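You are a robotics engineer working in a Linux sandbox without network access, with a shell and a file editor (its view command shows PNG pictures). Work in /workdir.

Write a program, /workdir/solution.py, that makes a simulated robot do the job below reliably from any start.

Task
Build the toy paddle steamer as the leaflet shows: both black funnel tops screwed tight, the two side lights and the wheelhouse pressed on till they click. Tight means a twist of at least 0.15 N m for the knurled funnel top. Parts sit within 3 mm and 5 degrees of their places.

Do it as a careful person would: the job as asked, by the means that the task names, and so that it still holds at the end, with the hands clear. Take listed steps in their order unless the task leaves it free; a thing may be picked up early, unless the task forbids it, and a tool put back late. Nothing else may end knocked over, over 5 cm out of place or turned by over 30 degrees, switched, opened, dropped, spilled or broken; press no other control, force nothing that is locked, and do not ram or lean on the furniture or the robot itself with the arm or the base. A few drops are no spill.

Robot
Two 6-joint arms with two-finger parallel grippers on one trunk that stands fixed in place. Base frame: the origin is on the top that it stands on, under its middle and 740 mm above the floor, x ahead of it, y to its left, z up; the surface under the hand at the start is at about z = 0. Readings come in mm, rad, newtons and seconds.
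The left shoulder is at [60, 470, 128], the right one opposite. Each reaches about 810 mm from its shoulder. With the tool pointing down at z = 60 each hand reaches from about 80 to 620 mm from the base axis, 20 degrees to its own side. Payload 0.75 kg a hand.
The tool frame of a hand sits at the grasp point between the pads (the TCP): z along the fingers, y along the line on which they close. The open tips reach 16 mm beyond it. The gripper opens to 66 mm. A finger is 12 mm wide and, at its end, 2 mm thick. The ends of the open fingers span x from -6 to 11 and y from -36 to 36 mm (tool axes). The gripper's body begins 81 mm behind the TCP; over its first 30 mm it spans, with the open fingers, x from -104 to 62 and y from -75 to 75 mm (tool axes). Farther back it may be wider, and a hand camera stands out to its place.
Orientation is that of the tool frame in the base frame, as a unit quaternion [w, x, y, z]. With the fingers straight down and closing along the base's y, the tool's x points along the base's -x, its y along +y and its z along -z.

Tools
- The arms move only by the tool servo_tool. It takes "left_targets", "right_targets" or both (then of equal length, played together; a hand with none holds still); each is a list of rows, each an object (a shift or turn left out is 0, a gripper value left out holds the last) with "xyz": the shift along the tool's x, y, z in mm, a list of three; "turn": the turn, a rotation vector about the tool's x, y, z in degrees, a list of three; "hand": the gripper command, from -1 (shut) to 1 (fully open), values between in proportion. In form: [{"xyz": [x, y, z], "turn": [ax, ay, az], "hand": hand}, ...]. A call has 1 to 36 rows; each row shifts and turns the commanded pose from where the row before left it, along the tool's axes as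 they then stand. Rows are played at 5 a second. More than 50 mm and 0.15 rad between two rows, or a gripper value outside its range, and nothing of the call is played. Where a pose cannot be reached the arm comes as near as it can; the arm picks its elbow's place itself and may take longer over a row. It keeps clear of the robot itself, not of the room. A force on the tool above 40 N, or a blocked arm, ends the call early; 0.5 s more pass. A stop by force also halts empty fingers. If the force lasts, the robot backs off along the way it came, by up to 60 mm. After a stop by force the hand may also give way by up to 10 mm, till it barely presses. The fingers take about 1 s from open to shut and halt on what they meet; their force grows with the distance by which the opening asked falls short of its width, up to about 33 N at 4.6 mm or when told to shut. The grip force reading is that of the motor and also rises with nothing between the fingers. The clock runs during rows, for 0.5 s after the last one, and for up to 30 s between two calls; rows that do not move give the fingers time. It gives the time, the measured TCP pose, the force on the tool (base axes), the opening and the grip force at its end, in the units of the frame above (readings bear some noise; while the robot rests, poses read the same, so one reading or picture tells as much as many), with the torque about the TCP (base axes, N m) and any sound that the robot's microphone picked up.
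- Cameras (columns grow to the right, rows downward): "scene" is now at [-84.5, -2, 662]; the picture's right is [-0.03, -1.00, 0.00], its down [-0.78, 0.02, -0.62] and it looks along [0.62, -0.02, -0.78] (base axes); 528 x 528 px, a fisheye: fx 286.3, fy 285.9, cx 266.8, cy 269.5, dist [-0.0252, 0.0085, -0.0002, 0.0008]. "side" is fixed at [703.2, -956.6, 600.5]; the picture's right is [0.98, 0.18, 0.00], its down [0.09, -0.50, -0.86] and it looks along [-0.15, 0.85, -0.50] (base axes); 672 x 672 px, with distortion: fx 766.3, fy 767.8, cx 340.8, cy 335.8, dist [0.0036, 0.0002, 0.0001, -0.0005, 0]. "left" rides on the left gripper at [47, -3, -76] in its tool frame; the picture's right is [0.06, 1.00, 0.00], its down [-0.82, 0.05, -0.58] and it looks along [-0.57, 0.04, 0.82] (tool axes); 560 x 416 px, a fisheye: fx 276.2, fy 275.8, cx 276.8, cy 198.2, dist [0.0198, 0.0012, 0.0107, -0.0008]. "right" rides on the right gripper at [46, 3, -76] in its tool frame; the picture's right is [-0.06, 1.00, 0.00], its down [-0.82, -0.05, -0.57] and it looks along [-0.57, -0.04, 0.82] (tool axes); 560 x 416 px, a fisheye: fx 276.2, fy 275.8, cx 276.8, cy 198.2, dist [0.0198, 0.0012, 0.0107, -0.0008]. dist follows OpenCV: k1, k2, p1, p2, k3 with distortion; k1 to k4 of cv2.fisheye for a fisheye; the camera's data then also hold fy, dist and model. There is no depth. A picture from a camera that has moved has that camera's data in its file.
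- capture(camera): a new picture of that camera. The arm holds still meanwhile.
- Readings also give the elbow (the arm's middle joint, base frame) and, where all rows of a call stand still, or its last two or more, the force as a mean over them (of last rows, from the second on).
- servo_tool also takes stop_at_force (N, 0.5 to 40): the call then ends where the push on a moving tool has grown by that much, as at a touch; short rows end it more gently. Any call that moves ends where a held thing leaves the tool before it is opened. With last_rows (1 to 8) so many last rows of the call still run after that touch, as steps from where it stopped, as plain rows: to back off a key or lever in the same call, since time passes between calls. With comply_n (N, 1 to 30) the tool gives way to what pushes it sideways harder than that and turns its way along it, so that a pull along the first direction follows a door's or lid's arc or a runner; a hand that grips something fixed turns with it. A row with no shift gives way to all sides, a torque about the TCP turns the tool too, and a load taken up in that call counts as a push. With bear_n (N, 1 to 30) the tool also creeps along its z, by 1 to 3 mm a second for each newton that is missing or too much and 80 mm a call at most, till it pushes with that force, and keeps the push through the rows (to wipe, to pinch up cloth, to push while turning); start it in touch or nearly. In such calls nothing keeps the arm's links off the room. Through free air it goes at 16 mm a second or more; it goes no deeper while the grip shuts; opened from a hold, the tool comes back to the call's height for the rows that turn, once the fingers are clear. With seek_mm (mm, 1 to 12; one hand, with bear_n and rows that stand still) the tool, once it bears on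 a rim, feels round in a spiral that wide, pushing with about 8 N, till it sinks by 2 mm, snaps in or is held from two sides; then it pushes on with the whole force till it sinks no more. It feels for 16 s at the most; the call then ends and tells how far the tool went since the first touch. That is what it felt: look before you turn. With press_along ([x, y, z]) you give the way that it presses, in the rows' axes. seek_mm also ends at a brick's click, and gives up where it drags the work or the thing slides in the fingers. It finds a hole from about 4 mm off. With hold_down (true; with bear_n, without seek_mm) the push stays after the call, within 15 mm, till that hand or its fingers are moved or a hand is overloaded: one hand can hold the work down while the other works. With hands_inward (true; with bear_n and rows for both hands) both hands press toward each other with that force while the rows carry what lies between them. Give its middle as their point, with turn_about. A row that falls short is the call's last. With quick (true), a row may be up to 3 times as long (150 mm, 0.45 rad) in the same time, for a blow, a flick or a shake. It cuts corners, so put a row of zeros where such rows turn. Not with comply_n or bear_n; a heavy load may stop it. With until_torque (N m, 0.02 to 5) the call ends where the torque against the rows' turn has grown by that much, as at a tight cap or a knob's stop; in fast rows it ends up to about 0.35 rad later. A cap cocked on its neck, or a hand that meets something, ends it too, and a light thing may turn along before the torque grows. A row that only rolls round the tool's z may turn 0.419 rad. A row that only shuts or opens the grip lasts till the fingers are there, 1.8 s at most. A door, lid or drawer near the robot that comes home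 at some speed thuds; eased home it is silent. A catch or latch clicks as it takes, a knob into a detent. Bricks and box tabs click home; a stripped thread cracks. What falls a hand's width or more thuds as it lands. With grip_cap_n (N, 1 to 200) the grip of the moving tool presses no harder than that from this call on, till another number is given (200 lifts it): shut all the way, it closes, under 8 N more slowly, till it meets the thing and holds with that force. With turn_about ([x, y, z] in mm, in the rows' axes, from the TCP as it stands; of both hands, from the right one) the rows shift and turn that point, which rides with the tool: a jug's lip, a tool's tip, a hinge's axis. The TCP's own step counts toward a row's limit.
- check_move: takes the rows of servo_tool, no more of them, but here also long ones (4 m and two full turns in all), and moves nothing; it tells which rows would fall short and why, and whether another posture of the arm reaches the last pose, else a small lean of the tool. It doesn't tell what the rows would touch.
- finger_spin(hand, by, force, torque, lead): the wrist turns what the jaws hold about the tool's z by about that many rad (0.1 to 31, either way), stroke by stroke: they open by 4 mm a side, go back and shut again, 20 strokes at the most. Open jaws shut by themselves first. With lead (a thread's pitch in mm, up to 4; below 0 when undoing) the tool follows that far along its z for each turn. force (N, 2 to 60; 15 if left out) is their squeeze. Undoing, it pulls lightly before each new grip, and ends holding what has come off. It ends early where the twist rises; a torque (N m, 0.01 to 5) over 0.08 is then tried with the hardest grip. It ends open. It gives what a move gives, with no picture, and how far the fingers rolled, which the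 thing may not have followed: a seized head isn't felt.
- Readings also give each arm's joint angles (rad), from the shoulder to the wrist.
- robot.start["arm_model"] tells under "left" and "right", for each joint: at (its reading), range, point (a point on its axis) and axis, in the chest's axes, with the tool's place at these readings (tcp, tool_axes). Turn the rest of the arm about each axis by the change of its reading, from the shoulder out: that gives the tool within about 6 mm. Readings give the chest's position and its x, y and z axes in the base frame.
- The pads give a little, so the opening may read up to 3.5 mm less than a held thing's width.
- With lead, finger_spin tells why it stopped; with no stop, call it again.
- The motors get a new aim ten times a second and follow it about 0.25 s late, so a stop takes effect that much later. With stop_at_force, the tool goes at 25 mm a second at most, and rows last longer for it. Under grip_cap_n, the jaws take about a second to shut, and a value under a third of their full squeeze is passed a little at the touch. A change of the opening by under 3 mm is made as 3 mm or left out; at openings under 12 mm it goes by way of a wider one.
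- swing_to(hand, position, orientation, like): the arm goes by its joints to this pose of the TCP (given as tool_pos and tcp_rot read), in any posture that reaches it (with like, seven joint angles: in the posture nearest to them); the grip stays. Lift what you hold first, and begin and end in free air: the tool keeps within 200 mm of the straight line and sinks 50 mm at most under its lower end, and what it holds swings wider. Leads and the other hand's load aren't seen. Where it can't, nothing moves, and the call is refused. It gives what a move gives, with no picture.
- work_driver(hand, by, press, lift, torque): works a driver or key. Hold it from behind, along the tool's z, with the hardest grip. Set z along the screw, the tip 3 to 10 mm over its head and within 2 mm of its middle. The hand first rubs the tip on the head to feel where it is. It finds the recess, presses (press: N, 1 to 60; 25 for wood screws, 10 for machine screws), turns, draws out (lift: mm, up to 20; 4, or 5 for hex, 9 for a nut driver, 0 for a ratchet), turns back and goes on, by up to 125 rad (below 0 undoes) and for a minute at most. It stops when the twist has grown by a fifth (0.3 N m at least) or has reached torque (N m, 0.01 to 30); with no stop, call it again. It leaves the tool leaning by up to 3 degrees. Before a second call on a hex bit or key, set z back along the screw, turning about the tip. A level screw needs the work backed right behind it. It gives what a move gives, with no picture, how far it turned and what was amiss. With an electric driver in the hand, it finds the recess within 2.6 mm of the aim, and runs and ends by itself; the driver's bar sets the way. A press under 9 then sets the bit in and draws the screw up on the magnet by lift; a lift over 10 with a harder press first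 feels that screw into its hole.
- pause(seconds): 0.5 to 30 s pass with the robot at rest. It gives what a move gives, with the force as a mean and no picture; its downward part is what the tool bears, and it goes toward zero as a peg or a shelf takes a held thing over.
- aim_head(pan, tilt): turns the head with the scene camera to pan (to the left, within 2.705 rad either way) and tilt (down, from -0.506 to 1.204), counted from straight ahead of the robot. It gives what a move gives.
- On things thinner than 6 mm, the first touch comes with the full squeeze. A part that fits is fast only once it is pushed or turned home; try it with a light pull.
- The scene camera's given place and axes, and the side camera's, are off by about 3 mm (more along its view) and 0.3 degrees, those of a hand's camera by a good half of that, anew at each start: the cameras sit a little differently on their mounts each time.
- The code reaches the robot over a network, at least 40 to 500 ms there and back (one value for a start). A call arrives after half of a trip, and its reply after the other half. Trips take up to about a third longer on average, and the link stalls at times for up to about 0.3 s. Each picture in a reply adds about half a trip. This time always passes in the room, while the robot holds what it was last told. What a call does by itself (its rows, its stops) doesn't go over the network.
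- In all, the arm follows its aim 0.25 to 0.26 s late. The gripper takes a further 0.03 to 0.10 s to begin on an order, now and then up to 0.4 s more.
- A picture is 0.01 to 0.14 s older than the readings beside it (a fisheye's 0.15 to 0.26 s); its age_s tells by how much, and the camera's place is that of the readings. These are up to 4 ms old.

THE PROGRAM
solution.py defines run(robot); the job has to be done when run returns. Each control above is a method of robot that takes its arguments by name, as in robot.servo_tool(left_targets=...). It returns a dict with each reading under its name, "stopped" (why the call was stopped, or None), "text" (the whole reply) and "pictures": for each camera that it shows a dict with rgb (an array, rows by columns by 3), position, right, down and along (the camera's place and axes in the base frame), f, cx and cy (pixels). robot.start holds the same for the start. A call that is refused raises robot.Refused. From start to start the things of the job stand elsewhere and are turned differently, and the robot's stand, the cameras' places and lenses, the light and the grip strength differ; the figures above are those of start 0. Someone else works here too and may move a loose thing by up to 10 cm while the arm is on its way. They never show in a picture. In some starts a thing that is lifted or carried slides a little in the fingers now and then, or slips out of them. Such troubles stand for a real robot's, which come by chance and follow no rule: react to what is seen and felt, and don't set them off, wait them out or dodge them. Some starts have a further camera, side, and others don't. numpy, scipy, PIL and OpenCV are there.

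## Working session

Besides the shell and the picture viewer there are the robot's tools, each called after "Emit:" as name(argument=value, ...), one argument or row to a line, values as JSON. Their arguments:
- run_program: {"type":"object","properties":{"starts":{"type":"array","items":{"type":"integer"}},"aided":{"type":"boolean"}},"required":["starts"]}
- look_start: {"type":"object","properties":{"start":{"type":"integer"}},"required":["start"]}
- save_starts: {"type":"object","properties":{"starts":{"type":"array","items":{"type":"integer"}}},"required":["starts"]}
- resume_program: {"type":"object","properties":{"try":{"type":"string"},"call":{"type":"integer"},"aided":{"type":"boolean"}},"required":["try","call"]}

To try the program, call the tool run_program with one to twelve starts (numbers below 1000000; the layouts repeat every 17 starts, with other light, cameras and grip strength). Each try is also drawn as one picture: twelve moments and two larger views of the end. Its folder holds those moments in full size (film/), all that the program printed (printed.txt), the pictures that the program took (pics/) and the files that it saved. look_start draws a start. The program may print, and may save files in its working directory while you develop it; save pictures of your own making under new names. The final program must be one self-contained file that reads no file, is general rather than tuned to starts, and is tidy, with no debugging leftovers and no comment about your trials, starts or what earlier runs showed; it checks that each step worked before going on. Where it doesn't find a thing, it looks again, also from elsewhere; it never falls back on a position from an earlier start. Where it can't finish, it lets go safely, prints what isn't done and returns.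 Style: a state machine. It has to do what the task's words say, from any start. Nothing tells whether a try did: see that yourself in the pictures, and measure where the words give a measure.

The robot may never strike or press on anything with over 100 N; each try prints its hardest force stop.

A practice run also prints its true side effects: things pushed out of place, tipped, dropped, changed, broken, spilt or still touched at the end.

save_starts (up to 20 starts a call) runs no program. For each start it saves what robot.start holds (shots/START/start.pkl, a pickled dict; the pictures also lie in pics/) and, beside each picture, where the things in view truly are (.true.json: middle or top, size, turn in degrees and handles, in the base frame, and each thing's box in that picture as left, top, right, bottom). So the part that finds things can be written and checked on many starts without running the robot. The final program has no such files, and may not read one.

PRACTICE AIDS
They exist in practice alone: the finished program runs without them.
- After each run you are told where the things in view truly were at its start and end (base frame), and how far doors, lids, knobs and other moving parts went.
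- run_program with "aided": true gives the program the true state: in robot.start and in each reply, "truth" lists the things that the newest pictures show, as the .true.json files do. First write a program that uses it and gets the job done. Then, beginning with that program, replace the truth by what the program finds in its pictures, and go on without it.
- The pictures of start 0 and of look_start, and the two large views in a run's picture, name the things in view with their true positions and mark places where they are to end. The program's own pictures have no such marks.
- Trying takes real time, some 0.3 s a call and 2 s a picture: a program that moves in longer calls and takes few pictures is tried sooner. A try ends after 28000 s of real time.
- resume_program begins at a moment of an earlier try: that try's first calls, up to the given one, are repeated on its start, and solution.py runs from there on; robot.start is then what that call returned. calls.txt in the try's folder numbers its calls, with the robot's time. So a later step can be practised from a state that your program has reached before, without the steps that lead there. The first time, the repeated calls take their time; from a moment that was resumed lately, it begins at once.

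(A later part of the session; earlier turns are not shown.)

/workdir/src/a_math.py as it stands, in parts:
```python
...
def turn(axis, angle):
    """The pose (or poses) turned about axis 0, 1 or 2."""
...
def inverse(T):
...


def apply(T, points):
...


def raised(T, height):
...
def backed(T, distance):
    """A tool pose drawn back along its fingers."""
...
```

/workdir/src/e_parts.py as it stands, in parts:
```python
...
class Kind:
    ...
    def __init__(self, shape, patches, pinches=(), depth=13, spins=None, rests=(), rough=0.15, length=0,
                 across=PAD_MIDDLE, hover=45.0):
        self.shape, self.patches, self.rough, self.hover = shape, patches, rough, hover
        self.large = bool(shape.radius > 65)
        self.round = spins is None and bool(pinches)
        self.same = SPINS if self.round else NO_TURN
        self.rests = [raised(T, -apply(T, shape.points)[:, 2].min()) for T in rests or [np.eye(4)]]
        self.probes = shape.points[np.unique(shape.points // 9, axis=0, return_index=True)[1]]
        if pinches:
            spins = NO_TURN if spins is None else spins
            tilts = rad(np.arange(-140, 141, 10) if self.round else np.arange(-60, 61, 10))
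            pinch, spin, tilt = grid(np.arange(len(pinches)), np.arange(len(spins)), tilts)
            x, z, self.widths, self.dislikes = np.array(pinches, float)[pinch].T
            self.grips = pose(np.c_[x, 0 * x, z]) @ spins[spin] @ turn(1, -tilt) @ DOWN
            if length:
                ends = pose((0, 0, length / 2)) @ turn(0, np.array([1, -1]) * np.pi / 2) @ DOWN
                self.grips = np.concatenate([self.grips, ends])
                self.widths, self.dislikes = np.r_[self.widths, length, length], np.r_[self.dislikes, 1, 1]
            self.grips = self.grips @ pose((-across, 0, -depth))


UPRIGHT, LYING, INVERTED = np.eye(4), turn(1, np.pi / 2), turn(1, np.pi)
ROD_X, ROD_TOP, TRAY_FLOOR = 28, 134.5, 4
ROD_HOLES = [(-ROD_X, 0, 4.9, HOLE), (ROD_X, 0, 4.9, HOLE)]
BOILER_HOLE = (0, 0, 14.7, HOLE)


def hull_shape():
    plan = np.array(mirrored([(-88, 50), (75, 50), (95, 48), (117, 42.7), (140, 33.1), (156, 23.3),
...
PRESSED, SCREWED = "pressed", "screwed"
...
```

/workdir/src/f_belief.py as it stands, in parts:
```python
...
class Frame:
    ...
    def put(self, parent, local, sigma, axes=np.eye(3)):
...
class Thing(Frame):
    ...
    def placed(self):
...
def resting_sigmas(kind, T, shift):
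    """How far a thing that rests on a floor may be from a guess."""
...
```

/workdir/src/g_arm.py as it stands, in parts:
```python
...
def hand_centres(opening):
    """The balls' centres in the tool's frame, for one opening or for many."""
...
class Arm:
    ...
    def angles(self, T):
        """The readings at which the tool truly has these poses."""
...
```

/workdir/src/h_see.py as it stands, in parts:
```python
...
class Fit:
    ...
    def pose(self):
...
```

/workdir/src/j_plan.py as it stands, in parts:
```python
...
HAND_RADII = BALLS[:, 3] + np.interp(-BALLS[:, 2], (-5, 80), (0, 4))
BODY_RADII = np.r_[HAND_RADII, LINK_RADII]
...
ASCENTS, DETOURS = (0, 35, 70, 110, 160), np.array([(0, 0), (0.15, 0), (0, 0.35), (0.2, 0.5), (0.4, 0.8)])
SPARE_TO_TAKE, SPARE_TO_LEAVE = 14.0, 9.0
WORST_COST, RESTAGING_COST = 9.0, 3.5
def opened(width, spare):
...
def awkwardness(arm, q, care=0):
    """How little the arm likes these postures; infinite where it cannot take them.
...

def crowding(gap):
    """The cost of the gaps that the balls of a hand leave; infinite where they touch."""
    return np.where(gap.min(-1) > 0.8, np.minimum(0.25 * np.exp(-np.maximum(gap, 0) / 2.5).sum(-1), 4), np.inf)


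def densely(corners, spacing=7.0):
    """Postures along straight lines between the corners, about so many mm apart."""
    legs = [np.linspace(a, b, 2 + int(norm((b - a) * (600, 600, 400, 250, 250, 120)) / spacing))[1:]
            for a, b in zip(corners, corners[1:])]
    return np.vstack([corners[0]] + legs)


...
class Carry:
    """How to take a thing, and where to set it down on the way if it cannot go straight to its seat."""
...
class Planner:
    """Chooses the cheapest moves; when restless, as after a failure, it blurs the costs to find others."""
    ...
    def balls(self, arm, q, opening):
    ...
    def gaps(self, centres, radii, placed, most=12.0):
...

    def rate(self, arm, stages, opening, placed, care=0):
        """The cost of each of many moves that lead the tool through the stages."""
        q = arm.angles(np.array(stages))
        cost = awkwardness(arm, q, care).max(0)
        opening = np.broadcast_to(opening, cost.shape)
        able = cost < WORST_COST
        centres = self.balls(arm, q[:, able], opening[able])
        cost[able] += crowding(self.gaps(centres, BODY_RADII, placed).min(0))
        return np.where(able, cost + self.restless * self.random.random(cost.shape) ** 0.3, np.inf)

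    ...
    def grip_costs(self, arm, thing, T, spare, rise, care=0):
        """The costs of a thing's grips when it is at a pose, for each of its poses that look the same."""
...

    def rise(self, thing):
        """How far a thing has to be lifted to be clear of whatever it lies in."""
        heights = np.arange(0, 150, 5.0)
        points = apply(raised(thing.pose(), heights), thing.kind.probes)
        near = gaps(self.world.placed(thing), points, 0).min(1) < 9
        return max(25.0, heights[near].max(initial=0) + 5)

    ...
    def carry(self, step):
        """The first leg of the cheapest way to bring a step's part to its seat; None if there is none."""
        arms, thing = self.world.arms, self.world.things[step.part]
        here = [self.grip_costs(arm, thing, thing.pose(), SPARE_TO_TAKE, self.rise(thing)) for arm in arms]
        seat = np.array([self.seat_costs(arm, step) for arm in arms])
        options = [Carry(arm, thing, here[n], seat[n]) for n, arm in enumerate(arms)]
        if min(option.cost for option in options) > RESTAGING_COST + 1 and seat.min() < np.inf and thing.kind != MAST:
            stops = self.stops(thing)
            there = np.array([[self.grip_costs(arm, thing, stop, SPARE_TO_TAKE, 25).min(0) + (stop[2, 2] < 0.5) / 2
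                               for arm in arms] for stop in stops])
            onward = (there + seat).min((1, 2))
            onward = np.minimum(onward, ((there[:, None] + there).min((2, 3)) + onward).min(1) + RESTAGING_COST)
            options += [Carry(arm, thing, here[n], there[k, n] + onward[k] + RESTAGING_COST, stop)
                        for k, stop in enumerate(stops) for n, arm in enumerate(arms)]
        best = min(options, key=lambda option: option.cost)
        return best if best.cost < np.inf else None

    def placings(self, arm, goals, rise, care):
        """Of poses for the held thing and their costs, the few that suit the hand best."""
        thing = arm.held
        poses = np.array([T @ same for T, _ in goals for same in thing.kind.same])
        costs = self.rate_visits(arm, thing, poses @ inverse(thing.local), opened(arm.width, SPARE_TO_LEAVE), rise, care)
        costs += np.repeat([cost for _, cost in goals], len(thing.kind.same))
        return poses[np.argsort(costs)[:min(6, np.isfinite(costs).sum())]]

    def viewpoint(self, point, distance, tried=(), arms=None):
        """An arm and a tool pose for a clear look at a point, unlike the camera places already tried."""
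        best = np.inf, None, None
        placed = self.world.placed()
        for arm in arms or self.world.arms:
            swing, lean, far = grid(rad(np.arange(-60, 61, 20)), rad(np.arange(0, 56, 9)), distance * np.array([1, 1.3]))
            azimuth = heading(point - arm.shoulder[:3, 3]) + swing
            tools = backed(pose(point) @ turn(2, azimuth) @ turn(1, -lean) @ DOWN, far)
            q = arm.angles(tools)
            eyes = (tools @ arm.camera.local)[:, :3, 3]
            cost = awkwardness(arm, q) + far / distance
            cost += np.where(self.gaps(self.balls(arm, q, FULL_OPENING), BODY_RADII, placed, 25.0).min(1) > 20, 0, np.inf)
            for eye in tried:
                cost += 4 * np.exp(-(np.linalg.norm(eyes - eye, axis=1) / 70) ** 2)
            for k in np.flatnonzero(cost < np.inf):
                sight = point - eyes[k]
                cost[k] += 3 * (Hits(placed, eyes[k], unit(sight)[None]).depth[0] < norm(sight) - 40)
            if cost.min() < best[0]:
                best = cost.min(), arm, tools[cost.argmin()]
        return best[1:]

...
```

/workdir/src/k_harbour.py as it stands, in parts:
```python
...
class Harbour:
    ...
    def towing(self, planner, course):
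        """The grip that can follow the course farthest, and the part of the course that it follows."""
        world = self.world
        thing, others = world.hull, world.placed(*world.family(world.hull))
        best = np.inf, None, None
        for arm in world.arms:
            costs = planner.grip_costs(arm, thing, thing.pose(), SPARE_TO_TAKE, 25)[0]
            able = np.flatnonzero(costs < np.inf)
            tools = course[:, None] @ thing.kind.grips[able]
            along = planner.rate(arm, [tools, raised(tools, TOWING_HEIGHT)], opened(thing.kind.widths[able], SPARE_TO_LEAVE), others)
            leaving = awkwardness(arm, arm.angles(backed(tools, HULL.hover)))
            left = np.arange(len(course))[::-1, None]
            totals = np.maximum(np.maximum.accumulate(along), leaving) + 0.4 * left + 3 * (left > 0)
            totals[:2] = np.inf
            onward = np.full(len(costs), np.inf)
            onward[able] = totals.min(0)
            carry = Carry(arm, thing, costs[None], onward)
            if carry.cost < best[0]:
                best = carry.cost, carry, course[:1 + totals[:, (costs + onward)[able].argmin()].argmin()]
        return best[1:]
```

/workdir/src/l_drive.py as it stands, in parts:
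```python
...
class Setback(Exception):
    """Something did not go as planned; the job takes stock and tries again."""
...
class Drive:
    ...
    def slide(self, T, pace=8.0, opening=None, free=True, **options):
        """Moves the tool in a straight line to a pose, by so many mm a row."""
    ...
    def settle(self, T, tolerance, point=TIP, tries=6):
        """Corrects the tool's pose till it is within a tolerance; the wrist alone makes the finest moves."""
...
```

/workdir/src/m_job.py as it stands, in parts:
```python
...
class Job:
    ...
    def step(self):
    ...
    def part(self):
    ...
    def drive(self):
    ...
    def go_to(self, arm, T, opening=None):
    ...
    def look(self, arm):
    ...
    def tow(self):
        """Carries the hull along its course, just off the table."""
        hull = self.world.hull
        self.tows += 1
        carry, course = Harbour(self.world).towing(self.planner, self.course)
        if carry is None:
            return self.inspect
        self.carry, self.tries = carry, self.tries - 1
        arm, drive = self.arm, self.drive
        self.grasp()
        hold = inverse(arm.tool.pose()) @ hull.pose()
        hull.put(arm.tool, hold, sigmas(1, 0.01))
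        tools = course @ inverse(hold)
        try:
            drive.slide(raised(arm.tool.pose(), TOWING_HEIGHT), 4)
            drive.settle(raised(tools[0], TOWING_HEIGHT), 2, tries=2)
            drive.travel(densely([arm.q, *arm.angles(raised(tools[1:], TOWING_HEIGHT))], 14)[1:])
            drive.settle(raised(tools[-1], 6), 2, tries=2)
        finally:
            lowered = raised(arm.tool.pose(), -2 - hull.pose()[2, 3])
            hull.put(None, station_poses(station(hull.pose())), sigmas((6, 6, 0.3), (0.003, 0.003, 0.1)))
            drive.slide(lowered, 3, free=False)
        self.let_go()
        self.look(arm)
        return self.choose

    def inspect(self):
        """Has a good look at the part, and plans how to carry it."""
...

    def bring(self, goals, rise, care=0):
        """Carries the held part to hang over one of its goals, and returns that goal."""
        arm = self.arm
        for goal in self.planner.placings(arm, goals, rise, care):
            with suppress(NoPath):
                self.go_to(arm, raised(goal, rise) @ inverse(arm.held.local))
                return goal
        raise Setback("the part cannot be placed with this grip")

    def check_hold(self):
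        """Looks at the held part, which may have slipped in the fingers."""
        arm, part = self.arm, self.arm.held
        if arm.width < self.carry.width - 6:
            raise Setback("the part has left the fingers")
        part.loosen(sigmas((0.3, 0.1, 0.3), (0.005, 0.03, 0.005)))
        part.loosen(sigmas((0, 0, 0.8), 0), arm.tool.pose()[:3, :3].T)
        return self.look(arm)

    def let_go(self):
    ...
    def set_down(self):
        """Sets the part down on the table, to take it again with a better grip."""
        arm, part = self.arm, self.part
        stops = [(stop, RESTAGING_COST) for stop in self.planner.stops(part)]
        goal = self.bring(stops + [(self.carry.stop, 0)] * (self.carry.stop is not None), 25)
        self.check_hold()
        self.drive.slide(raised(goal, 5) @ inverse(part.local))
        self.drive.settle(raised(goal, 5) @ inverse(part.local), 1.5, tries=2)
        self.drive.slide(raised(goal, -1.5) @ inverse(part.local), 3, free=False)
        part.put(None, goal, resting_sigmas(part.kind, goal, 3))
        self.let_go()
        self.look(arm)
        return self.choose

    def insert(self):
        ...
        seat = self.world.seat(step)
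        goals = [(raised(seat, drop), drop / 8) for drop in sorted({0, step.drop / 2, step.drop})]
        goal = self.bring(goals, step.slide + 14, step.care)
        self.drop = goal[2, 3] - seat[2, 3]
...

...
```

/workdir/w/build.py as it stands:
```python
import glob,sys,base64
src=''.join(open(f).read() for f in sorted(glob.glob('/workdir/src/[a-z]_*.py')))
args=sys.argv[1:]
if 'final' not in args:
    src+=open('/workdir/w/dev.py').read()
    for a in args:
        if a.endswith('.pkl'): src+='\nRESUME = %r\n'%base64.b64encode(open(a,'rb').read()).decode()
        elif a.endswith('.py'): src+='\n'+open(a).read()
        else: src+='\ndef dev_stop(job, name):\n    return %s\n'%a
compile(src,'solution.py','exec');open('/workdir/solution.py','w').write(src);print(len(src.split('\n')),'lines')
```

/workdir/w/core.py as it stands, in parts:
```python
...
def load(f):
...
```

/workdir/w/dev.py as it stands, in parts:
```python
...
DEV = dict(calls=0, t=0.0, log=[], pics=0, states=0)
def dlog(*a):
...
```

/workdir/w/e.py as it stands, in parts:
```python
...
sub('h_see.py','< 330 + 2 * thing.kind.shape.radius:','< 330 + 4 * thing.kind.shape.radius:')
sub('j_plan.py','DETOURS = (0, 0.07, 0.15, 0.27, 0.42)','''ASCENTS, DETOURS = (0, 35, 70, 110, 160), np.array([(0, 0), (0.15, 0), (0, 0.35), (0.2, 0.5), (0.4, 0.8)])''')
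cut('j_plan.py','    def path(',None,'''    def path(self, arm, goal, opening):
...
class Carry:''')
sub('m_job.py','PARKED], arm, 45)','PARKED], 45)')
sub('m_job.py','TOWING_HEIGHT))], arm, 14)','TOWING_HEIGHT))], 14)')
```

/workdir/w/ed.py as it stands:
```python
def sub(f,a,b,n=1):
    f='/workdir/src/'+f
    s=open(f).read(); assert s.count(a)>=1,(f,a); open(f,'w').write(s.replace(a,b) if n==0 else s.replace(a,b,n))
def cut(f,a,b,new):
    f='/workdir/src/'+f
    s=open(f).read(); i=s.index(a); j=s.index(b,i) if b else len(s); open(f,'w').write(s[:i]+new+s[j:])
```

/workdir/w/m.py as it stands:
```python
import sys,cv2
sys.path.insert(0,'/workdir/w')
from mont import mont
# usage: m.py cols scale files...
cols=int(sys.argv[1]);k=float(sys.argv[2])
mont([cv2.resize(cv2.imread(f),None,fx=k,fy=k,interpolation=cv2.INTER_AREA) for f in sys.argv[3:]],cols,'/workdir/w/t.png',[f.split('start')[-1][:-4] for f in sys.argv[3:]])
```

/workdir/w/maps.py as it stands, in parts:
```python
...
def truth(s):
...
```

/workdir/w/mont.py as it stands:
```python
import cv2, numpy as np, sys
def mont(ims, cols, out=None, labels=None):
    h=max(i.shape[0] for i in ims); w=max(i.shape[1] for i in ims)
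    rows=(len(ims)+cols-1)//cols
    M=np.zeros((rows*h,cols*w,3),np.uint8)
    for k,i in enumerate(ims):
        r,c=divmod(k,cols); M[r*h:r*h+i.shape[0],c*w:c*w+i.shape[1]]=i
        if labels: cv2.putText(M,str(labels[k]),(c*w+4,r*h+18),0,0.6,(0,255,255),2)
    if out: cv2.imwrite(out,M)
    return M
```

```bash
cd /workdir/w; export OPENBLAS_NUM_THREADS=1; cat > t20.py <<'E'
from core import *
def L(d): return load(sorted(glob.glob(f'/workdir/runs/{d}/s*_choose.pkl'))[0])
for d,n in (('014_start9','green light'),('014_start11','green light'),('014_start14','red light'),('011_start4','red light'),('011_start2','fore top'),('014_start12','life ring'),('014_start13','life ring')):
    job=L(d);P=Planner(job.world);w=job.world;th=w.things[n];T=th.pose()
    print(d,n,T[:3,3].round(),T[:3,2],'tray',w.things['small tray'].pose()[:2,3].round(),'rise',P.rise(th))
    for arm in w.arms[:1]:
        c=P.grip_costs(arm,th,T,SPARE_TO_TAKE,P.rise(th));print('  best',c.min(),np.isfinite(c).sum())
        kind=th.kind;tools=(T@kind.same)[:,None]@kind.grips
        aw=awkwardness(arm,arm.angles(tools));print('  aw at grip',np.sort(aw.ravel())[:8])
        for nm,tt in (('b45',backed(tools,45)),('r25',raised(tools,25))): print('  aw',nm,np.sort(awkwardness(arm,arm.angles(tt)).ravel())[:8])
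        for k in np.argsort(aw.ravel())[:4]:
            i,j=np.unravel_index(k,aw.shape);q=arm.angles(tools[i,j])
            g=P.gaps(P.balls(arm,q,opened(kind.widths[j],SPARE_TO_TAKE)),BODY_RADII,w.placed(th))
            own=gaps([(kind.shape,np.eye(4))],apply(kind.grips[j],hand_centres(opened(kind.widths[j],SPARE_TO_TAKE))),HAND_RADII).min()
            print('    ',i,j,'w',kind.widths[j],'q',q,'gap %.1f'%g.min(),g.argmin(),'own %.1f'%own,'tool z',tools[i,j][:3,2],'y',tools[i,j][:3,1])
E
python t20.py
```

```text
014_start9 green light [660. 273.   8.] [ 0.06  1.   -0.  ] tray [552. 397.] rise 25.0
  best inf 0
  aw at grip [0.28 0.41 0.43 0.5  0.53 0.53 0.66 0.67]
  aw b45 [0.18 0.34 0.43 0.49 0.5  0.53 0.66 0.67]
  aw r25 [0.43 0.5  0.52 0.52 0.6  0.67 0.67 0.68]
     17 29 w 22.8 q [-0.32  0.97  0.7   0.06  1.23 -0.25] gap -0.2 3 own 7.1 tool z [ 0.26 -0.02 -0.97] y [ 0.06  1.   -0.  ]
     11 5 w 16.0 q [-0.33  0.96  0.72  0.06  1.22  1.31] gap 0.8 2 own 7.3 tool z [ 0.26 -0.02 -0.97] y [ 0.96 -0.06  0.26]
     11 6 w 16.0 q [-0.27  0.92  0.82 -0.15  1.13  1.46] gap 0.0 2 own 7.2 tool z [ 0.24 -0.19 -0.95] y [ 0.96 -0.06  0.26]
     23 22 w 16.0 q [-0.26  0.91  0.84 -0.15  1.12 -1.67] gap -0.4 15 own 7.2 tool z [ 0.24 -0.19 -0.95] y [-0.96  0.06 -0.26]
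014_start11 green light [642. 234.   8.] [-1.   -0.02 -0.  ] tray [554. 349.] rise 25.0
  best 2.8241614219361852 1
  aw at grip [0.24 0.25 0.38 0.54 0.58 0.79 0.8  0.89]
  aw b45 [0.24 0.25 0.38 0.52 0.58 0.78 0.8  0.8 ]
  aw r25 [0.24 0.25 0.38 0.57 0.71 0.73 0.77 0.78]
     13 6 w 16.0 q [-0.3   0.91  0.85 -0.29  1.16 -0.3 ] gap -2.4 5 own 7.2 tool z [ 0.18 -0.25 -0.95] y [-0.02  0.97 -0.26]
     12 7 w 16.0 q [-0.42  0.85  0.96  0.09  1.04 -0.52] gap -2.2 5 own 7.2 tool z [ 0.34  0.01 -0.94] y [-0.02  1.   -0.  ]
     13 7 w 16.0 q [-0.33  0.77  1.14 -0.23  0.84 -0.33] gap -2.4 5 own 7.2 tool z [ 0.35 -0.24 -0.91] y [-0.02  0.97 -0.26]
     11 7 w 16.0 q [-0.5   0.99  0.72  0.32  1.3  -0.57] gap -3.1 104 own 7.2 tool z [ 0.34  0.25 -0.91] y [-0.02  0.97  0.26]
014_start14 red light [674. 216.  12.] [-0.96  0.28 -0.  ] tray [550. 298.] rise 25.0
  best inf 0
  aw at grip [0.5  0.5  0.62 0.66 0.74 0.95 1.24 1.28]
  aw b45 [0.27 0.38 0.5  0.66 0.75 0.89 0.98 1.26]
  aw r25 [0.5  0.65 0.68 0.73 1.01 1.04 1.21 1.26]
     13 7 w 16.0 q [-0.33  0.99  0.71 -0.25  1.07 -0.01] gap -0.3 3 own 7.2 tool z [ 0.26 -0.33 -0.91] y [ 0.27  0.93 -0.26]
     12 8 w 16.0 q [-0.43  0.85  1.01  0.11  0.75 -0.19] gap -0.1 0 own 7.2 tool z [ 0.48 -0.14 -0.86] y [0.28 0.96 0.  ]
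     12 7 w 16.0 q [-0.42  1.01  0.64  0.06  1.13 -0.14] gap -0.1 0 own 7.2 tool z [ 0.33 -0.1  -0.94] y [0.28 0.96 0.  ]
     13 8 w 16.0 q [-0.34  0.84  1.06 -0.3   0.71  0.06] gap -0.9 3 own 7.2 tool z [ 0.42 -0.36 -0.84] y [ 0.27  0.93 -0.26]
011_start4 red light [494. 182.   8.] [ 0.98  0.18 -0.  ] tray [552. 294.] rise 25.0
  best 2.4303473453504694 1
  aw at grip [0.07 0.07 0.11 0.17 0.18 0.22 0.23 0.25]
  aw b45 [0.07 0.07 0.11 0.17 0.17 0.23 0.24 0.24]
  aw r25 [0.07 0.07 0.11 0.17 0.18 0.22 0.23 0.24]
     0 23 w 16.0 q [-0.6   0.73  1.16  0.07  1.24 -0.77] gap 0.6 3 own 7.3 tool z [-0.  0. -1.] y [-0.18  0.98  0.  ]
     18 29 w 22.8 q [-0.61  0.73  1.15  0.07  1.24  0.79] gap 0.1 7 own 7.1 tool z [-0.  0. -1.] y [ 0.98  0.18 -0.  ]
     0 22 w 16.0 q [-0.55  0.85  0.95 -0.04  1.47 -0.71] gap 0.1 1 own 7.2 tool z [-0.17 -0.03 -0.98] y [-0.18  0.98  0.  ]
     0 24 w 16.0 q [-0.65  0.64  1.33  0.22  1.04 -0.89] gap -0.1 3 own 7.2 tool z [ 0.17  0.03 -0.98] y [-0.18  0.98  0.  ]
011_start2 fore top [662.  77.  -0.] [ 0.01 -0.    1.  ] tray [555. 193.] rise 25.0
  best inf 0
  aw at grip [1.05 1.07 1.75 1.87 2.16 2.21 2.32 2.4 ]
  aw b45 [0.87 0.89 1.   1.04 1.58 1.66 1.89 1.91]
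  aw r25 [1.17 1.2  1.67 1.76 2.09 2.12 2.17 2.24]
     11 18 w 28.5 q [-0.53  1.05  0.7  -0.19  0.74  0.2 ] gap -10.5 37 own 7.3 tool z [ 0.48 -0.41 -0.77] y [ 0.64  0.77 -0.01]
     12 18 w 28.5 q [-0.59  1.06  0.69  0.13  0.75 -0.28] gap -5.7 37 own 7.3 tool z [ 0.57 -0.26 -0.78] y [ 0.42  0.91 -0.  ]
     13 19 w 28.5 q [-0.67  1.03  0.84  0.67  0.63 -0.98] gap -2.3 7 own 7.2 tool z [ 0.75 -0.13 -0.65] y [0.17 0.99 0.  ]
     10 19 w 28.5 q [-0.46  1.02  0.86 -0.75  0.61  0.93] gap -12.7 37 own 7.2 tool z [ 0.43 -0.62 -0.65] y [ 0.82  0.58 -0.01]
014_start12 life ring [629. 176.  -0.] [-0.01  0.    1.  ] tray [539. 301.] rise 25.0
  best inf 0
  aw at grip [0.24 0.25 0.27 0.3  0.53 0.55 0.58 0.6 ]
  aw b45 [0.24 0.25 0.27 0.3  0.42 0.45 0.53 0.55]
  aw r25 [0.24 0.25 0.32 0.32 0.53 0.54 0.6  0.65]
     7 16 w 34.0 q [-0.47  0.91  0.85 -0.02  1.06 -0.23] gap -2.5 11 own 7.1 tool z [ 0.33 -0.11 -0.94] y [ 0.32  0.95 -0.  ]
     6 16 w 34.0 q [-0.43  0.91  0.86 -0.14  1.06  0.1 ] gap -2.8 13 own 7.1 tool z [ 0.29 -0.19 -0.94] y [0.55 0.83 0.  ]
     8 16 w 34.0 q [-0.5   0.94  0.79  0.09  1.13 -0.56] gap -2.6 13 own 7.1 tool z [ 0.35 -0.02 -0.94] y [ 0.06  1.   -0.  ]
     5 16 w 34.0 q [-0.4   0.94  0.8  -0.25  1.11  0.43] gap -1.5 13 own 7.1 tool z [ 0.23 -0.26 -0.94] y [0.75 0.66 0.  ]
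014_start13 life ring [660. 253.   3.] [-0.   -0.01  1.  ] tray [551. 249.] rise 25.0
  best inf 0
  aw at grip [0.22 0.23 0.27 0.27 0.51 0.51 0.59 0.61]
  aw b45 [0.22 0.23 0.26 0.27 0.46 0.49 0.51 0.51]
  aw r25 [0.22 0.23 0.33 0.34 0.51 0.51 0.58 0.6 ]
     7 16 w 34.0 q [-0.34  0.92  0.84 -0.05  1.04  0.14] gap 0.1 2 own 7.1 tool z [ 0.31 -0.15 -0.94] y [0.47 0.88 0.01]
     8 16 w 34.0 q [-0.37  0.92  0.84  0.06  1.04 -0.19] gap 0.1 2 own 7.1 tool z [ 0.34 -0.07 -0.94] y [0.23 0.97 0.01]
     6 16 w 34.0 q [-0.31  0.95  0.78 -0.16  1.1   0.47] gap -1.7 1 own 7.1 tool z [ 0.25 -0.23 -0.94] y [0.68 0.73 0.01]
     9 16 w 34.0 q [-0.4   0.94  0.78  0.17  1.1  -0.52] gap 0.1 2 own 7.1 tool z [ 0.35  0.02 -0.94] y [-0.03  1.    0.01]
```

```bash
cd /workdir/w; export OPENBLAS_NUM_THREADS=1; python - <<'E'
from maps import truth
import numpy as np
for s in range(17):
    out=[]
    for t in truth(s):
        c=np.array(t['centre'])
        if any(k in t['name'] for k in ('light','top','ring','captain','sailor','funnel')):
            d=np.hypot(c[0]-60,c[1]-470)
            if d>620: out.append(f"{t['name'].split()[0][:5]}{t['name'].split()[-1][:5]} {c.round().astype(int).tolist()} d{d:.0f}")
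    print(s,'; '.join(out))
E
grep -n "fore top\|foretop\|afttop" ../runs/011_start2/dev.txt | cut -c1-200 | head
```

```text
0 
1 knurltop [657, 246, 12] d638
2 knurltop [657, 80, 8] d713
3 redlight [642, 233, 16] d628
4 
5 toycapta [666, 177, 23] d673; greenlight [643, 97, 17] d692
6 greenlight [665, 236, 12] d649
7 
8 redlight [666, 323, 12] d624
9 greenlight [657, 282, 8] d626
10 
11 redlight [659, 289, 12] d626
12 lifering [621, 175, 5] d634
13 lifering [659, 249, 9] d638; toycapta [586, 125, 19] d629
14 redlight [661, 217, 12] d652; greenlight [661, 295, 12] d626
15 
16 toysailo [583, 114, 23] d633; redlight [637, 112, 12] d679
16:[26 59]   look v006 left hull:0.78 smalltr:0.53 captain:0.71 wheelho:0.65 redligh:0.80 greenli:0.75 sailor:0.55 afttop:0.91 foretop:0.86 +['aft top', 'captain', 'fore top', 'green light', 'red ligh
18:[29 66]   look v007 left hull:0.70 wheelho:0.69 paddlew:0.43! afttop:0.84 deck:0.40! captain:0.71 sailor:0.71 foretop:0.89 cabin:0.62 redligh:0.70 greenli:0.89 roof:0.72 boiler:0.51 smalltr:0.42 bi
20:[32 73]   look v008 left hull:0.74 mast:0.63 afttop:0.90 aftfunn:0.54 wheelho:0.64 sailor:0.74 captain:0.73 foretop:0.86 greenli:0.68 redligh:0.77 smalltr:0.55
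22:[35 78]   look v009 left wheelho:0.68 foretop:0.75 sailor:0.77 captain:0.70 smalltr:0.47
24:[38 84]   look v010 left hull:0.68 mast:0.74 aftfunn:0.53 sailor:0.70 afttop:0.84 wheelho:0.64 captain:0.81 greenli:0.82 smalltr:0.59 liferin:0.85 +['life ring']
26:[41 88]   look v011 left mast:0.66 hull:0.65 aftfunn:0.65 afttop:0.85 liferin:0.77 sailor:0.73 greenli:0.78 smalltr:0.63
28:[44 94]   look v012 left hull:0.62 mast:0.68 aftfunn:0.71 sailor:0.77 liferin:0.84 captain:0.81 wheelho:0.64 afttop:0.90 smalltr:0.52
30:[47 100]   look v013 left hull:0.69 paddlew:0.45 afttop:0.96 cabin:0.86 wheelho:0.71 captain:0.77 sailor:0.71 foretop:0.73 liferin:0.68 greenli:0.77 redligh:0.71 smalltr:0.60 bigtray:0.66
32:[50 105]   look v014 left hull:0.64 mast:0.62 aftfunn:0.77 afttop:0.84 liferin:0.68 captain:0.73 wheelho:0.63 foretop:0.93 greenli:0.71 smalltr:0.51
34:[53 110]   look v015 left hull:0.63 aftfunn:0.77 afttop:0.94 wheelho:0.67 captain:0.75 sailor:0.76 liferin:0.89 foretop:0.88 smalltr:0.63
```

```bash
cd /workdir/w; python m.py 2 0.6 ../runs/011_start2/v006.jpg ../runs/011_start2/v009.jpg ../runs/011_start2/v013.jpg ../runs/011_start2/v015.jpg
```

```text
(no output)
```

View /workdir/w/t.png

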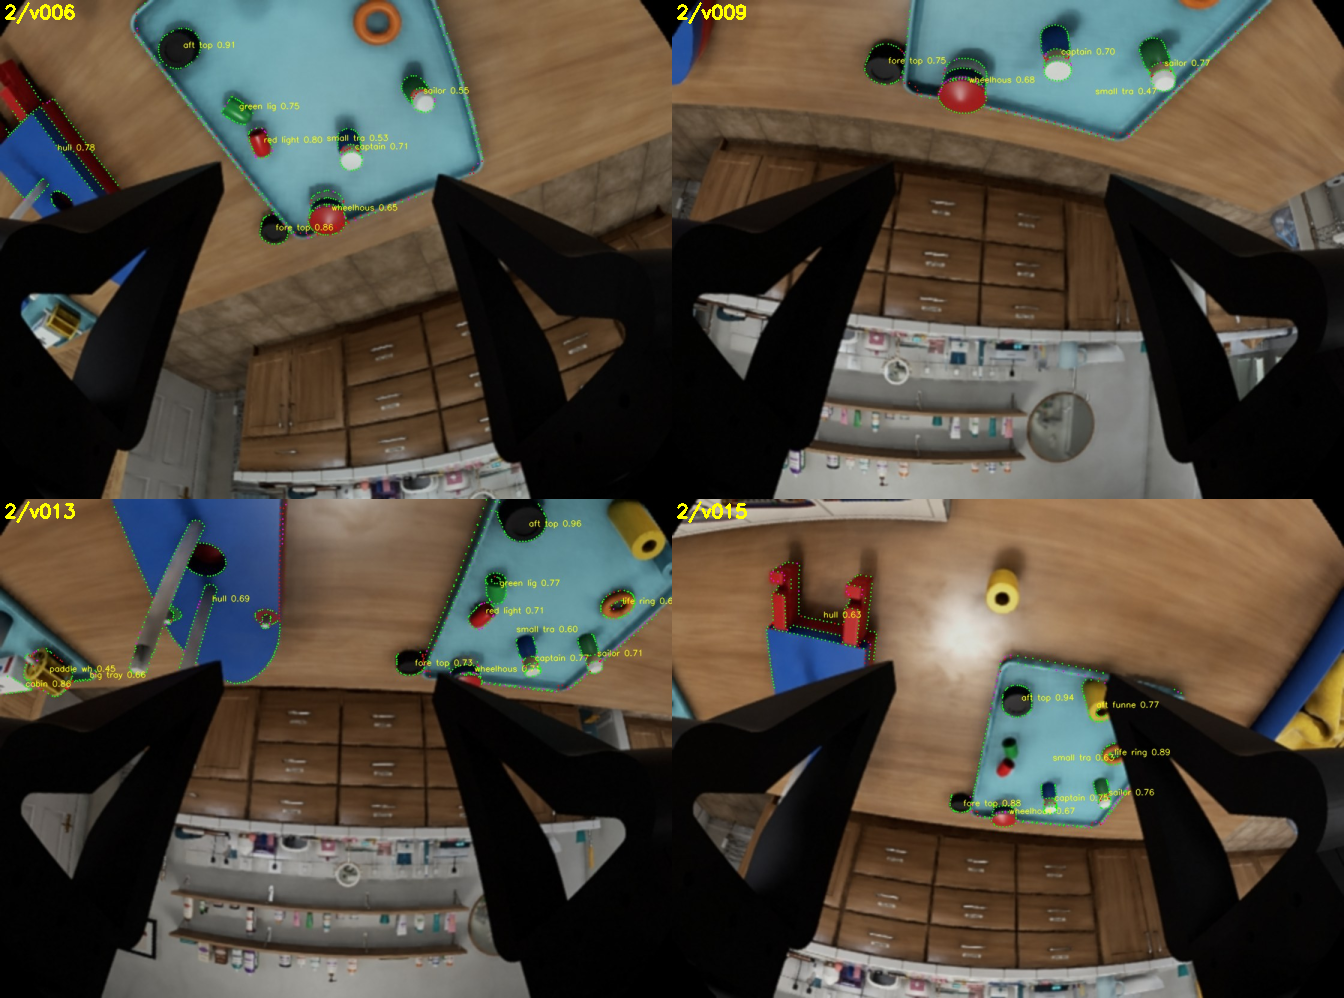

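```bash
cd /workdir/w; export OPENBLAS_NUM_THREADS=1; python - <<'E'
from ed import *
sub('j_plan.py','SPARE_TO_TAKE, SPARE_TO_LEAVE = 14.0, 9.0','SPARE_TO_TAKE, SPARE_TO_LEAVE = 10.0, 8.0')
cut('j_plan.py','def crowding','def densely','''def crowding(gap):
    """The cost of the gaps that the balls of a hand leave; they may graze, but not cut in."""
    graze = np.maximum(0.8 - gap.min(-1), 0)
    return np.where(graze < 2, np.minimum(0.25 * np.exp(-np.maximum(gap, 0) / 2.5).sum(-1), 4) + 3 * graze, np.inf)


''')
cut('j_plan.py','    def rate(self','    def rise','''    def rate(self, arm, stages, widths, spare, placed, care=0):
        """The cost of each of many moves that lead the tool through the stages, and grip at the first."""
        q = arm.angles(np.array(stages))
        cost = awkwardness(arm, q, care).max(0)
        able = cost < WORST_COST
        q, widths = q[:, able], np.broadcast_to(widths, cost.shape)[able]
        centres = np.concatenate([self.balls(arm, q, opened(widths, spare)), self.balls(arm, q[:1], widths)])
        cost[able] += crowding(self.gaps(centres, BODY_RADII, placed).min(0))
        return np.where(able, cost + self.restless * self.random.random(cost.shape) ** 0.3, np.inf)

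    def rate_visits(self, arm, thing, tools, widths, spare, rise, care):
        """The cost of backing off from each tool pose, and of rising from it."""
        stages = [tools, backed(tools, 20), backed(tools, thing.kind.hover), raised(tools, rise / 2), raised(tools, rise)]
        return self.rate(arm, stages, widths, spare, self.world.placed(thing), care)

    def grip_costs(self, arm, thing, T, spare, rise, care=0, tilt=np.eye(4)):
        """The costs of a thing's grips when it is at a pose, for each of its poses that look the same."""
        kind = thing.kind
        own = gaps([(kind.shape, np.eye(4))], apply(kind.grips, hand_centres(opened(kind.widths, spare))), HAND_RADII)
        tools = (T @ kind.same @ tilt)[:, None] @ kind.grips
        costs = self.rate_visits(arm, thing, tools, kind.widths, spare, rise, care)
        return costs + np.where(own.min(1) > 1, kind.dislikes / 2, np.inf)

''')
cut('j_plan.py','            there = np.array([[self.grip_costs','        best = min(options','''            leaving = np.array([[np.min([self.grip_costs(arm, thing, stop, SPARE_TO_LEAVE, 25, 0, tilt).min(0) + cost
                                         for tilt, cost in thing.kind.landings(stop)], 0) for arm in arms] for stop in stops])
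            taking = np.array([[self.grip_costs(arm, thing, stop, SPARE_TO_TAKE, 25).min(0) for arm in arms] for stop in stops])
            onward = (taking + seat).min((1, 2))
            onward = np.minimum(onward, ((taking[:, None] + leaving).min((2, 3)) + onward).min(1) + RESTAGING_COST)
            options += [Carry(arm, thing, here[n], leaving[k, n] + onward[k] + RESTAGING_COST, stop)
                        for k, stop in enumerate(stops) for n, arm in enumerate(arms)]
''')
cut('j_plan.py','    def placings','    def viewpoint','''    def placings(self, arm, goals, rise, care):
        """Of goals for the held thing, each a pose, a tilt from it and a cost, the few that suit the hand best."""
        thing = arm.held
        options = [(T @ same, tilt, cost) for T, tilt, cost in goals for same in thing.kind.same]
        poses, tilts, costs = map(np.array, zip(*options))
        costs = costs + self.rate_visits(arm, thing, poses @ tilts @ inverse(thing.local), arm.width, SPARE_TO_LEAVE, rise, care)
        return [(poses[k], tilts[k]) for k in np.argsort(costs)[:6] if costs[k] < np.inf]

''')
sub('k_harbour.py','opened(thing.kind.widths[able], SPARE_TO_LEAVE), others','thing.kind.widths[able], SPARE_TO_LEAVE, others')
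sub('e_parts.py','''            self.grips = self.grips @ pose((-across, 0, -depth))
''','''            self.grips = self.grips @ pose((-across, 0, -depth))

    def landings(self, rest):
        """Tilts from a resting pose at which a thing may be let go, with their costs; it rights itself."""
        if not self.round or rest[2, 2] < 0.5:
            return [(UPRIGHT, 0.5 * self.round)]
        radius = self.shape.high[0]
        angle = min(0.35, 0.55 * np.arctan2(radius, self.shape.centre[2]))
        return [(UPRIGHT, 0)] + [(raised(turn(1, side * angle), radius * np.sin(angle)), 0.8) for side in (-1, 1)]
''')
cut('m_job.py','    def bring','    def check_hold','''    def bring(self, goals, rise, care=0):
        """Carries the held part to hang over one of its goals, and returns that goal's pose and tilt."""
        arm = self.arm
        for goal, tilt in self.planner.placings(arm, goals, rise, care):
            with suppress(NoPath):
                self.go_to(arm, raised(goal @ tilt, rise) @ inverse(arm.held.local))
                return goal, tilt
        raise Setback("the part cannot be placed with this grip")

''')
cut('m_job.py','        stops = [(stop, RESTAGING_COST)','        self.let_go()\n        self.look(arm)\n        return self.choose\n\n    def insert','''        stops = [(stop, 2 * RESTAGING_COST) for stop in self.planner.stops(part)]
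        stops += [(self.carry.stop, 0)] * (self.carry.stop is not None)
        goal, tilt = self.bring([(stop, tilt, cost + extra) for stop, cost in stops
                                 for tilt, extra in part.kind.landings(stop)], 25)
        self.check_hold()
        tool = goal @ tilt @ inverse(part.local)
        self.drive.slide(raised(tool, 5))
        self.drive.settle(raised(tool, 5), 1.5, tries=2)
        self.drive.slide(raised(tool, -1.5), 3, free=False)
        part.put(None, goal, resting_sigmas(part.kind, goal, 3))
''')
sub('m_job.py','''goals = [(raised(seat, drop), drop / 8) for drop in sorted({0, step.drop / 2, step.drop})]
        goal = self.bring(goals, step.slide + 14, step.care)''','''goals = [(raised(seat, drop), UPRIGHT, drop / 8) for drop in sorted({0, step.drop / 2, step.drop})]
        goal, _ = self.bring(goals, step.slide + 14, step.care)''')
E
(timeout 570 python fake.py 014_start0 014_start7 014_start9 011_start4 > f1.txt 2>&1 &  timeout 570 python fake.py 014_start11 014_start12 014_start13 014_start14 > f2.txt 2>&1; wait); cut -c1-600 f1.txt f2.txt
```

```text
014_start0 t 901 looks 111 cpu 101 T boiR2 padR1 s T greL3 s redL1 decR3 cabR1 rooR1 T afuL1 ffuL1 T s s atoR1 T s ftoL1 T wheL1 T s saiR1 capL2 lifL2 masL1 {('life ring', 'insert', 'deck'): np.float64(-0.5)}
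014_start7 t 799 looks 101 cpu 74 T boiR1 padR2 s s greL2 s redL1 decR2 s cabR1 rooR1 afuL1 T ffuL1 atoL1 s ftoL1 T wheL1 T saiL2 capL2 lifL2 masL1 
014_start9 t 778 looks 97 cpu 74 T s boiR5 padR2 s greL2 s s redL1 decR4 cabR3 rooR1 T afuL1 ffuL1 atoL1 ftoL1 wheL1 saiL2 capL1 lifL2 masL1 
011_start4 t 746 looks 93 cpu 62 T boiR1 padR1 greL10 s s redL1 decR5 cabR2 rooR2 T afuL1 T ffuL1 atoL1 T ftoL2 wheL1 saiL4 capL1 lifL2 masL1 {('red light', 'take', 'small tray'): np.float64(-0.8), ('life ring', 'insert', 'deck'): np.float64(-0.6)}
014_start11 t 751 looks 94 cpu 57 T boiR1 padR2 s greL1 s redL1 decR4 cabR2 rooR3 T afuL1 ffuL1 T atoL1 ftoL1 wheL1 saiL1 capL1 lifL2 masL1 {('green light', 'take', 'small tray'): np.float64(-1.0)}
014_start12 t 724 looks 89 cpu 44 T T boiR1 padR2 greL2 s redL3 decR3 cabR7 rooR1 T afuL1 T ffuL1 atoL1 ftoL3 wheL1 saiL2 capL1 lifL4 masL1 
014_start13 t 958 looks 116 cpu 122 T boiR1 padR1 s greL8 T s redL8 decR3 cabR2 rooR1 T afuL2 ffuL1 T s s atoR1 T s s ftoR1 T wheL2 T s saiR3 capL1 lifL4 masL1 {('aft top', 'take', 'mast'): np.float64(-0.7), ('life ring', 'take', 'small tray'): np.float64(-0.7)}
014_start14 t 718 looks 91 cpu 53 T boiR1 padR1 s s greL2 s redL1 decR3 cabR1 rooR1 T afuL1 ffuL1 atoL1 ftoL1 wheL1 saiL2 capL1 lifL1 masL1 
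```

```bash
cd /workdir/w; export OPENBLAS_NUM_THREADS=1; cat > xskip.py <<'E'
def dev_stop(job, name):
    if name == "choose" and job.tries >= 5 and job.todo:
        dlog("SKIP", job.step.part); print("skip", job.step.part); job.todo.pop(0); job.tries = job.tows = 0
    return name == "insert" and job.step.fastening == SCREWED or job.setbacks >= 9 or DEV["t"] > 1100
E
python build.py xskip.py; (python fake.py 014_start13 -v > f1.txt 2>&1; python fake.py 011_start4 -v > f2.txt 2>&1) > /dev/null 2>&1 &
```

```text
2440 lines
```

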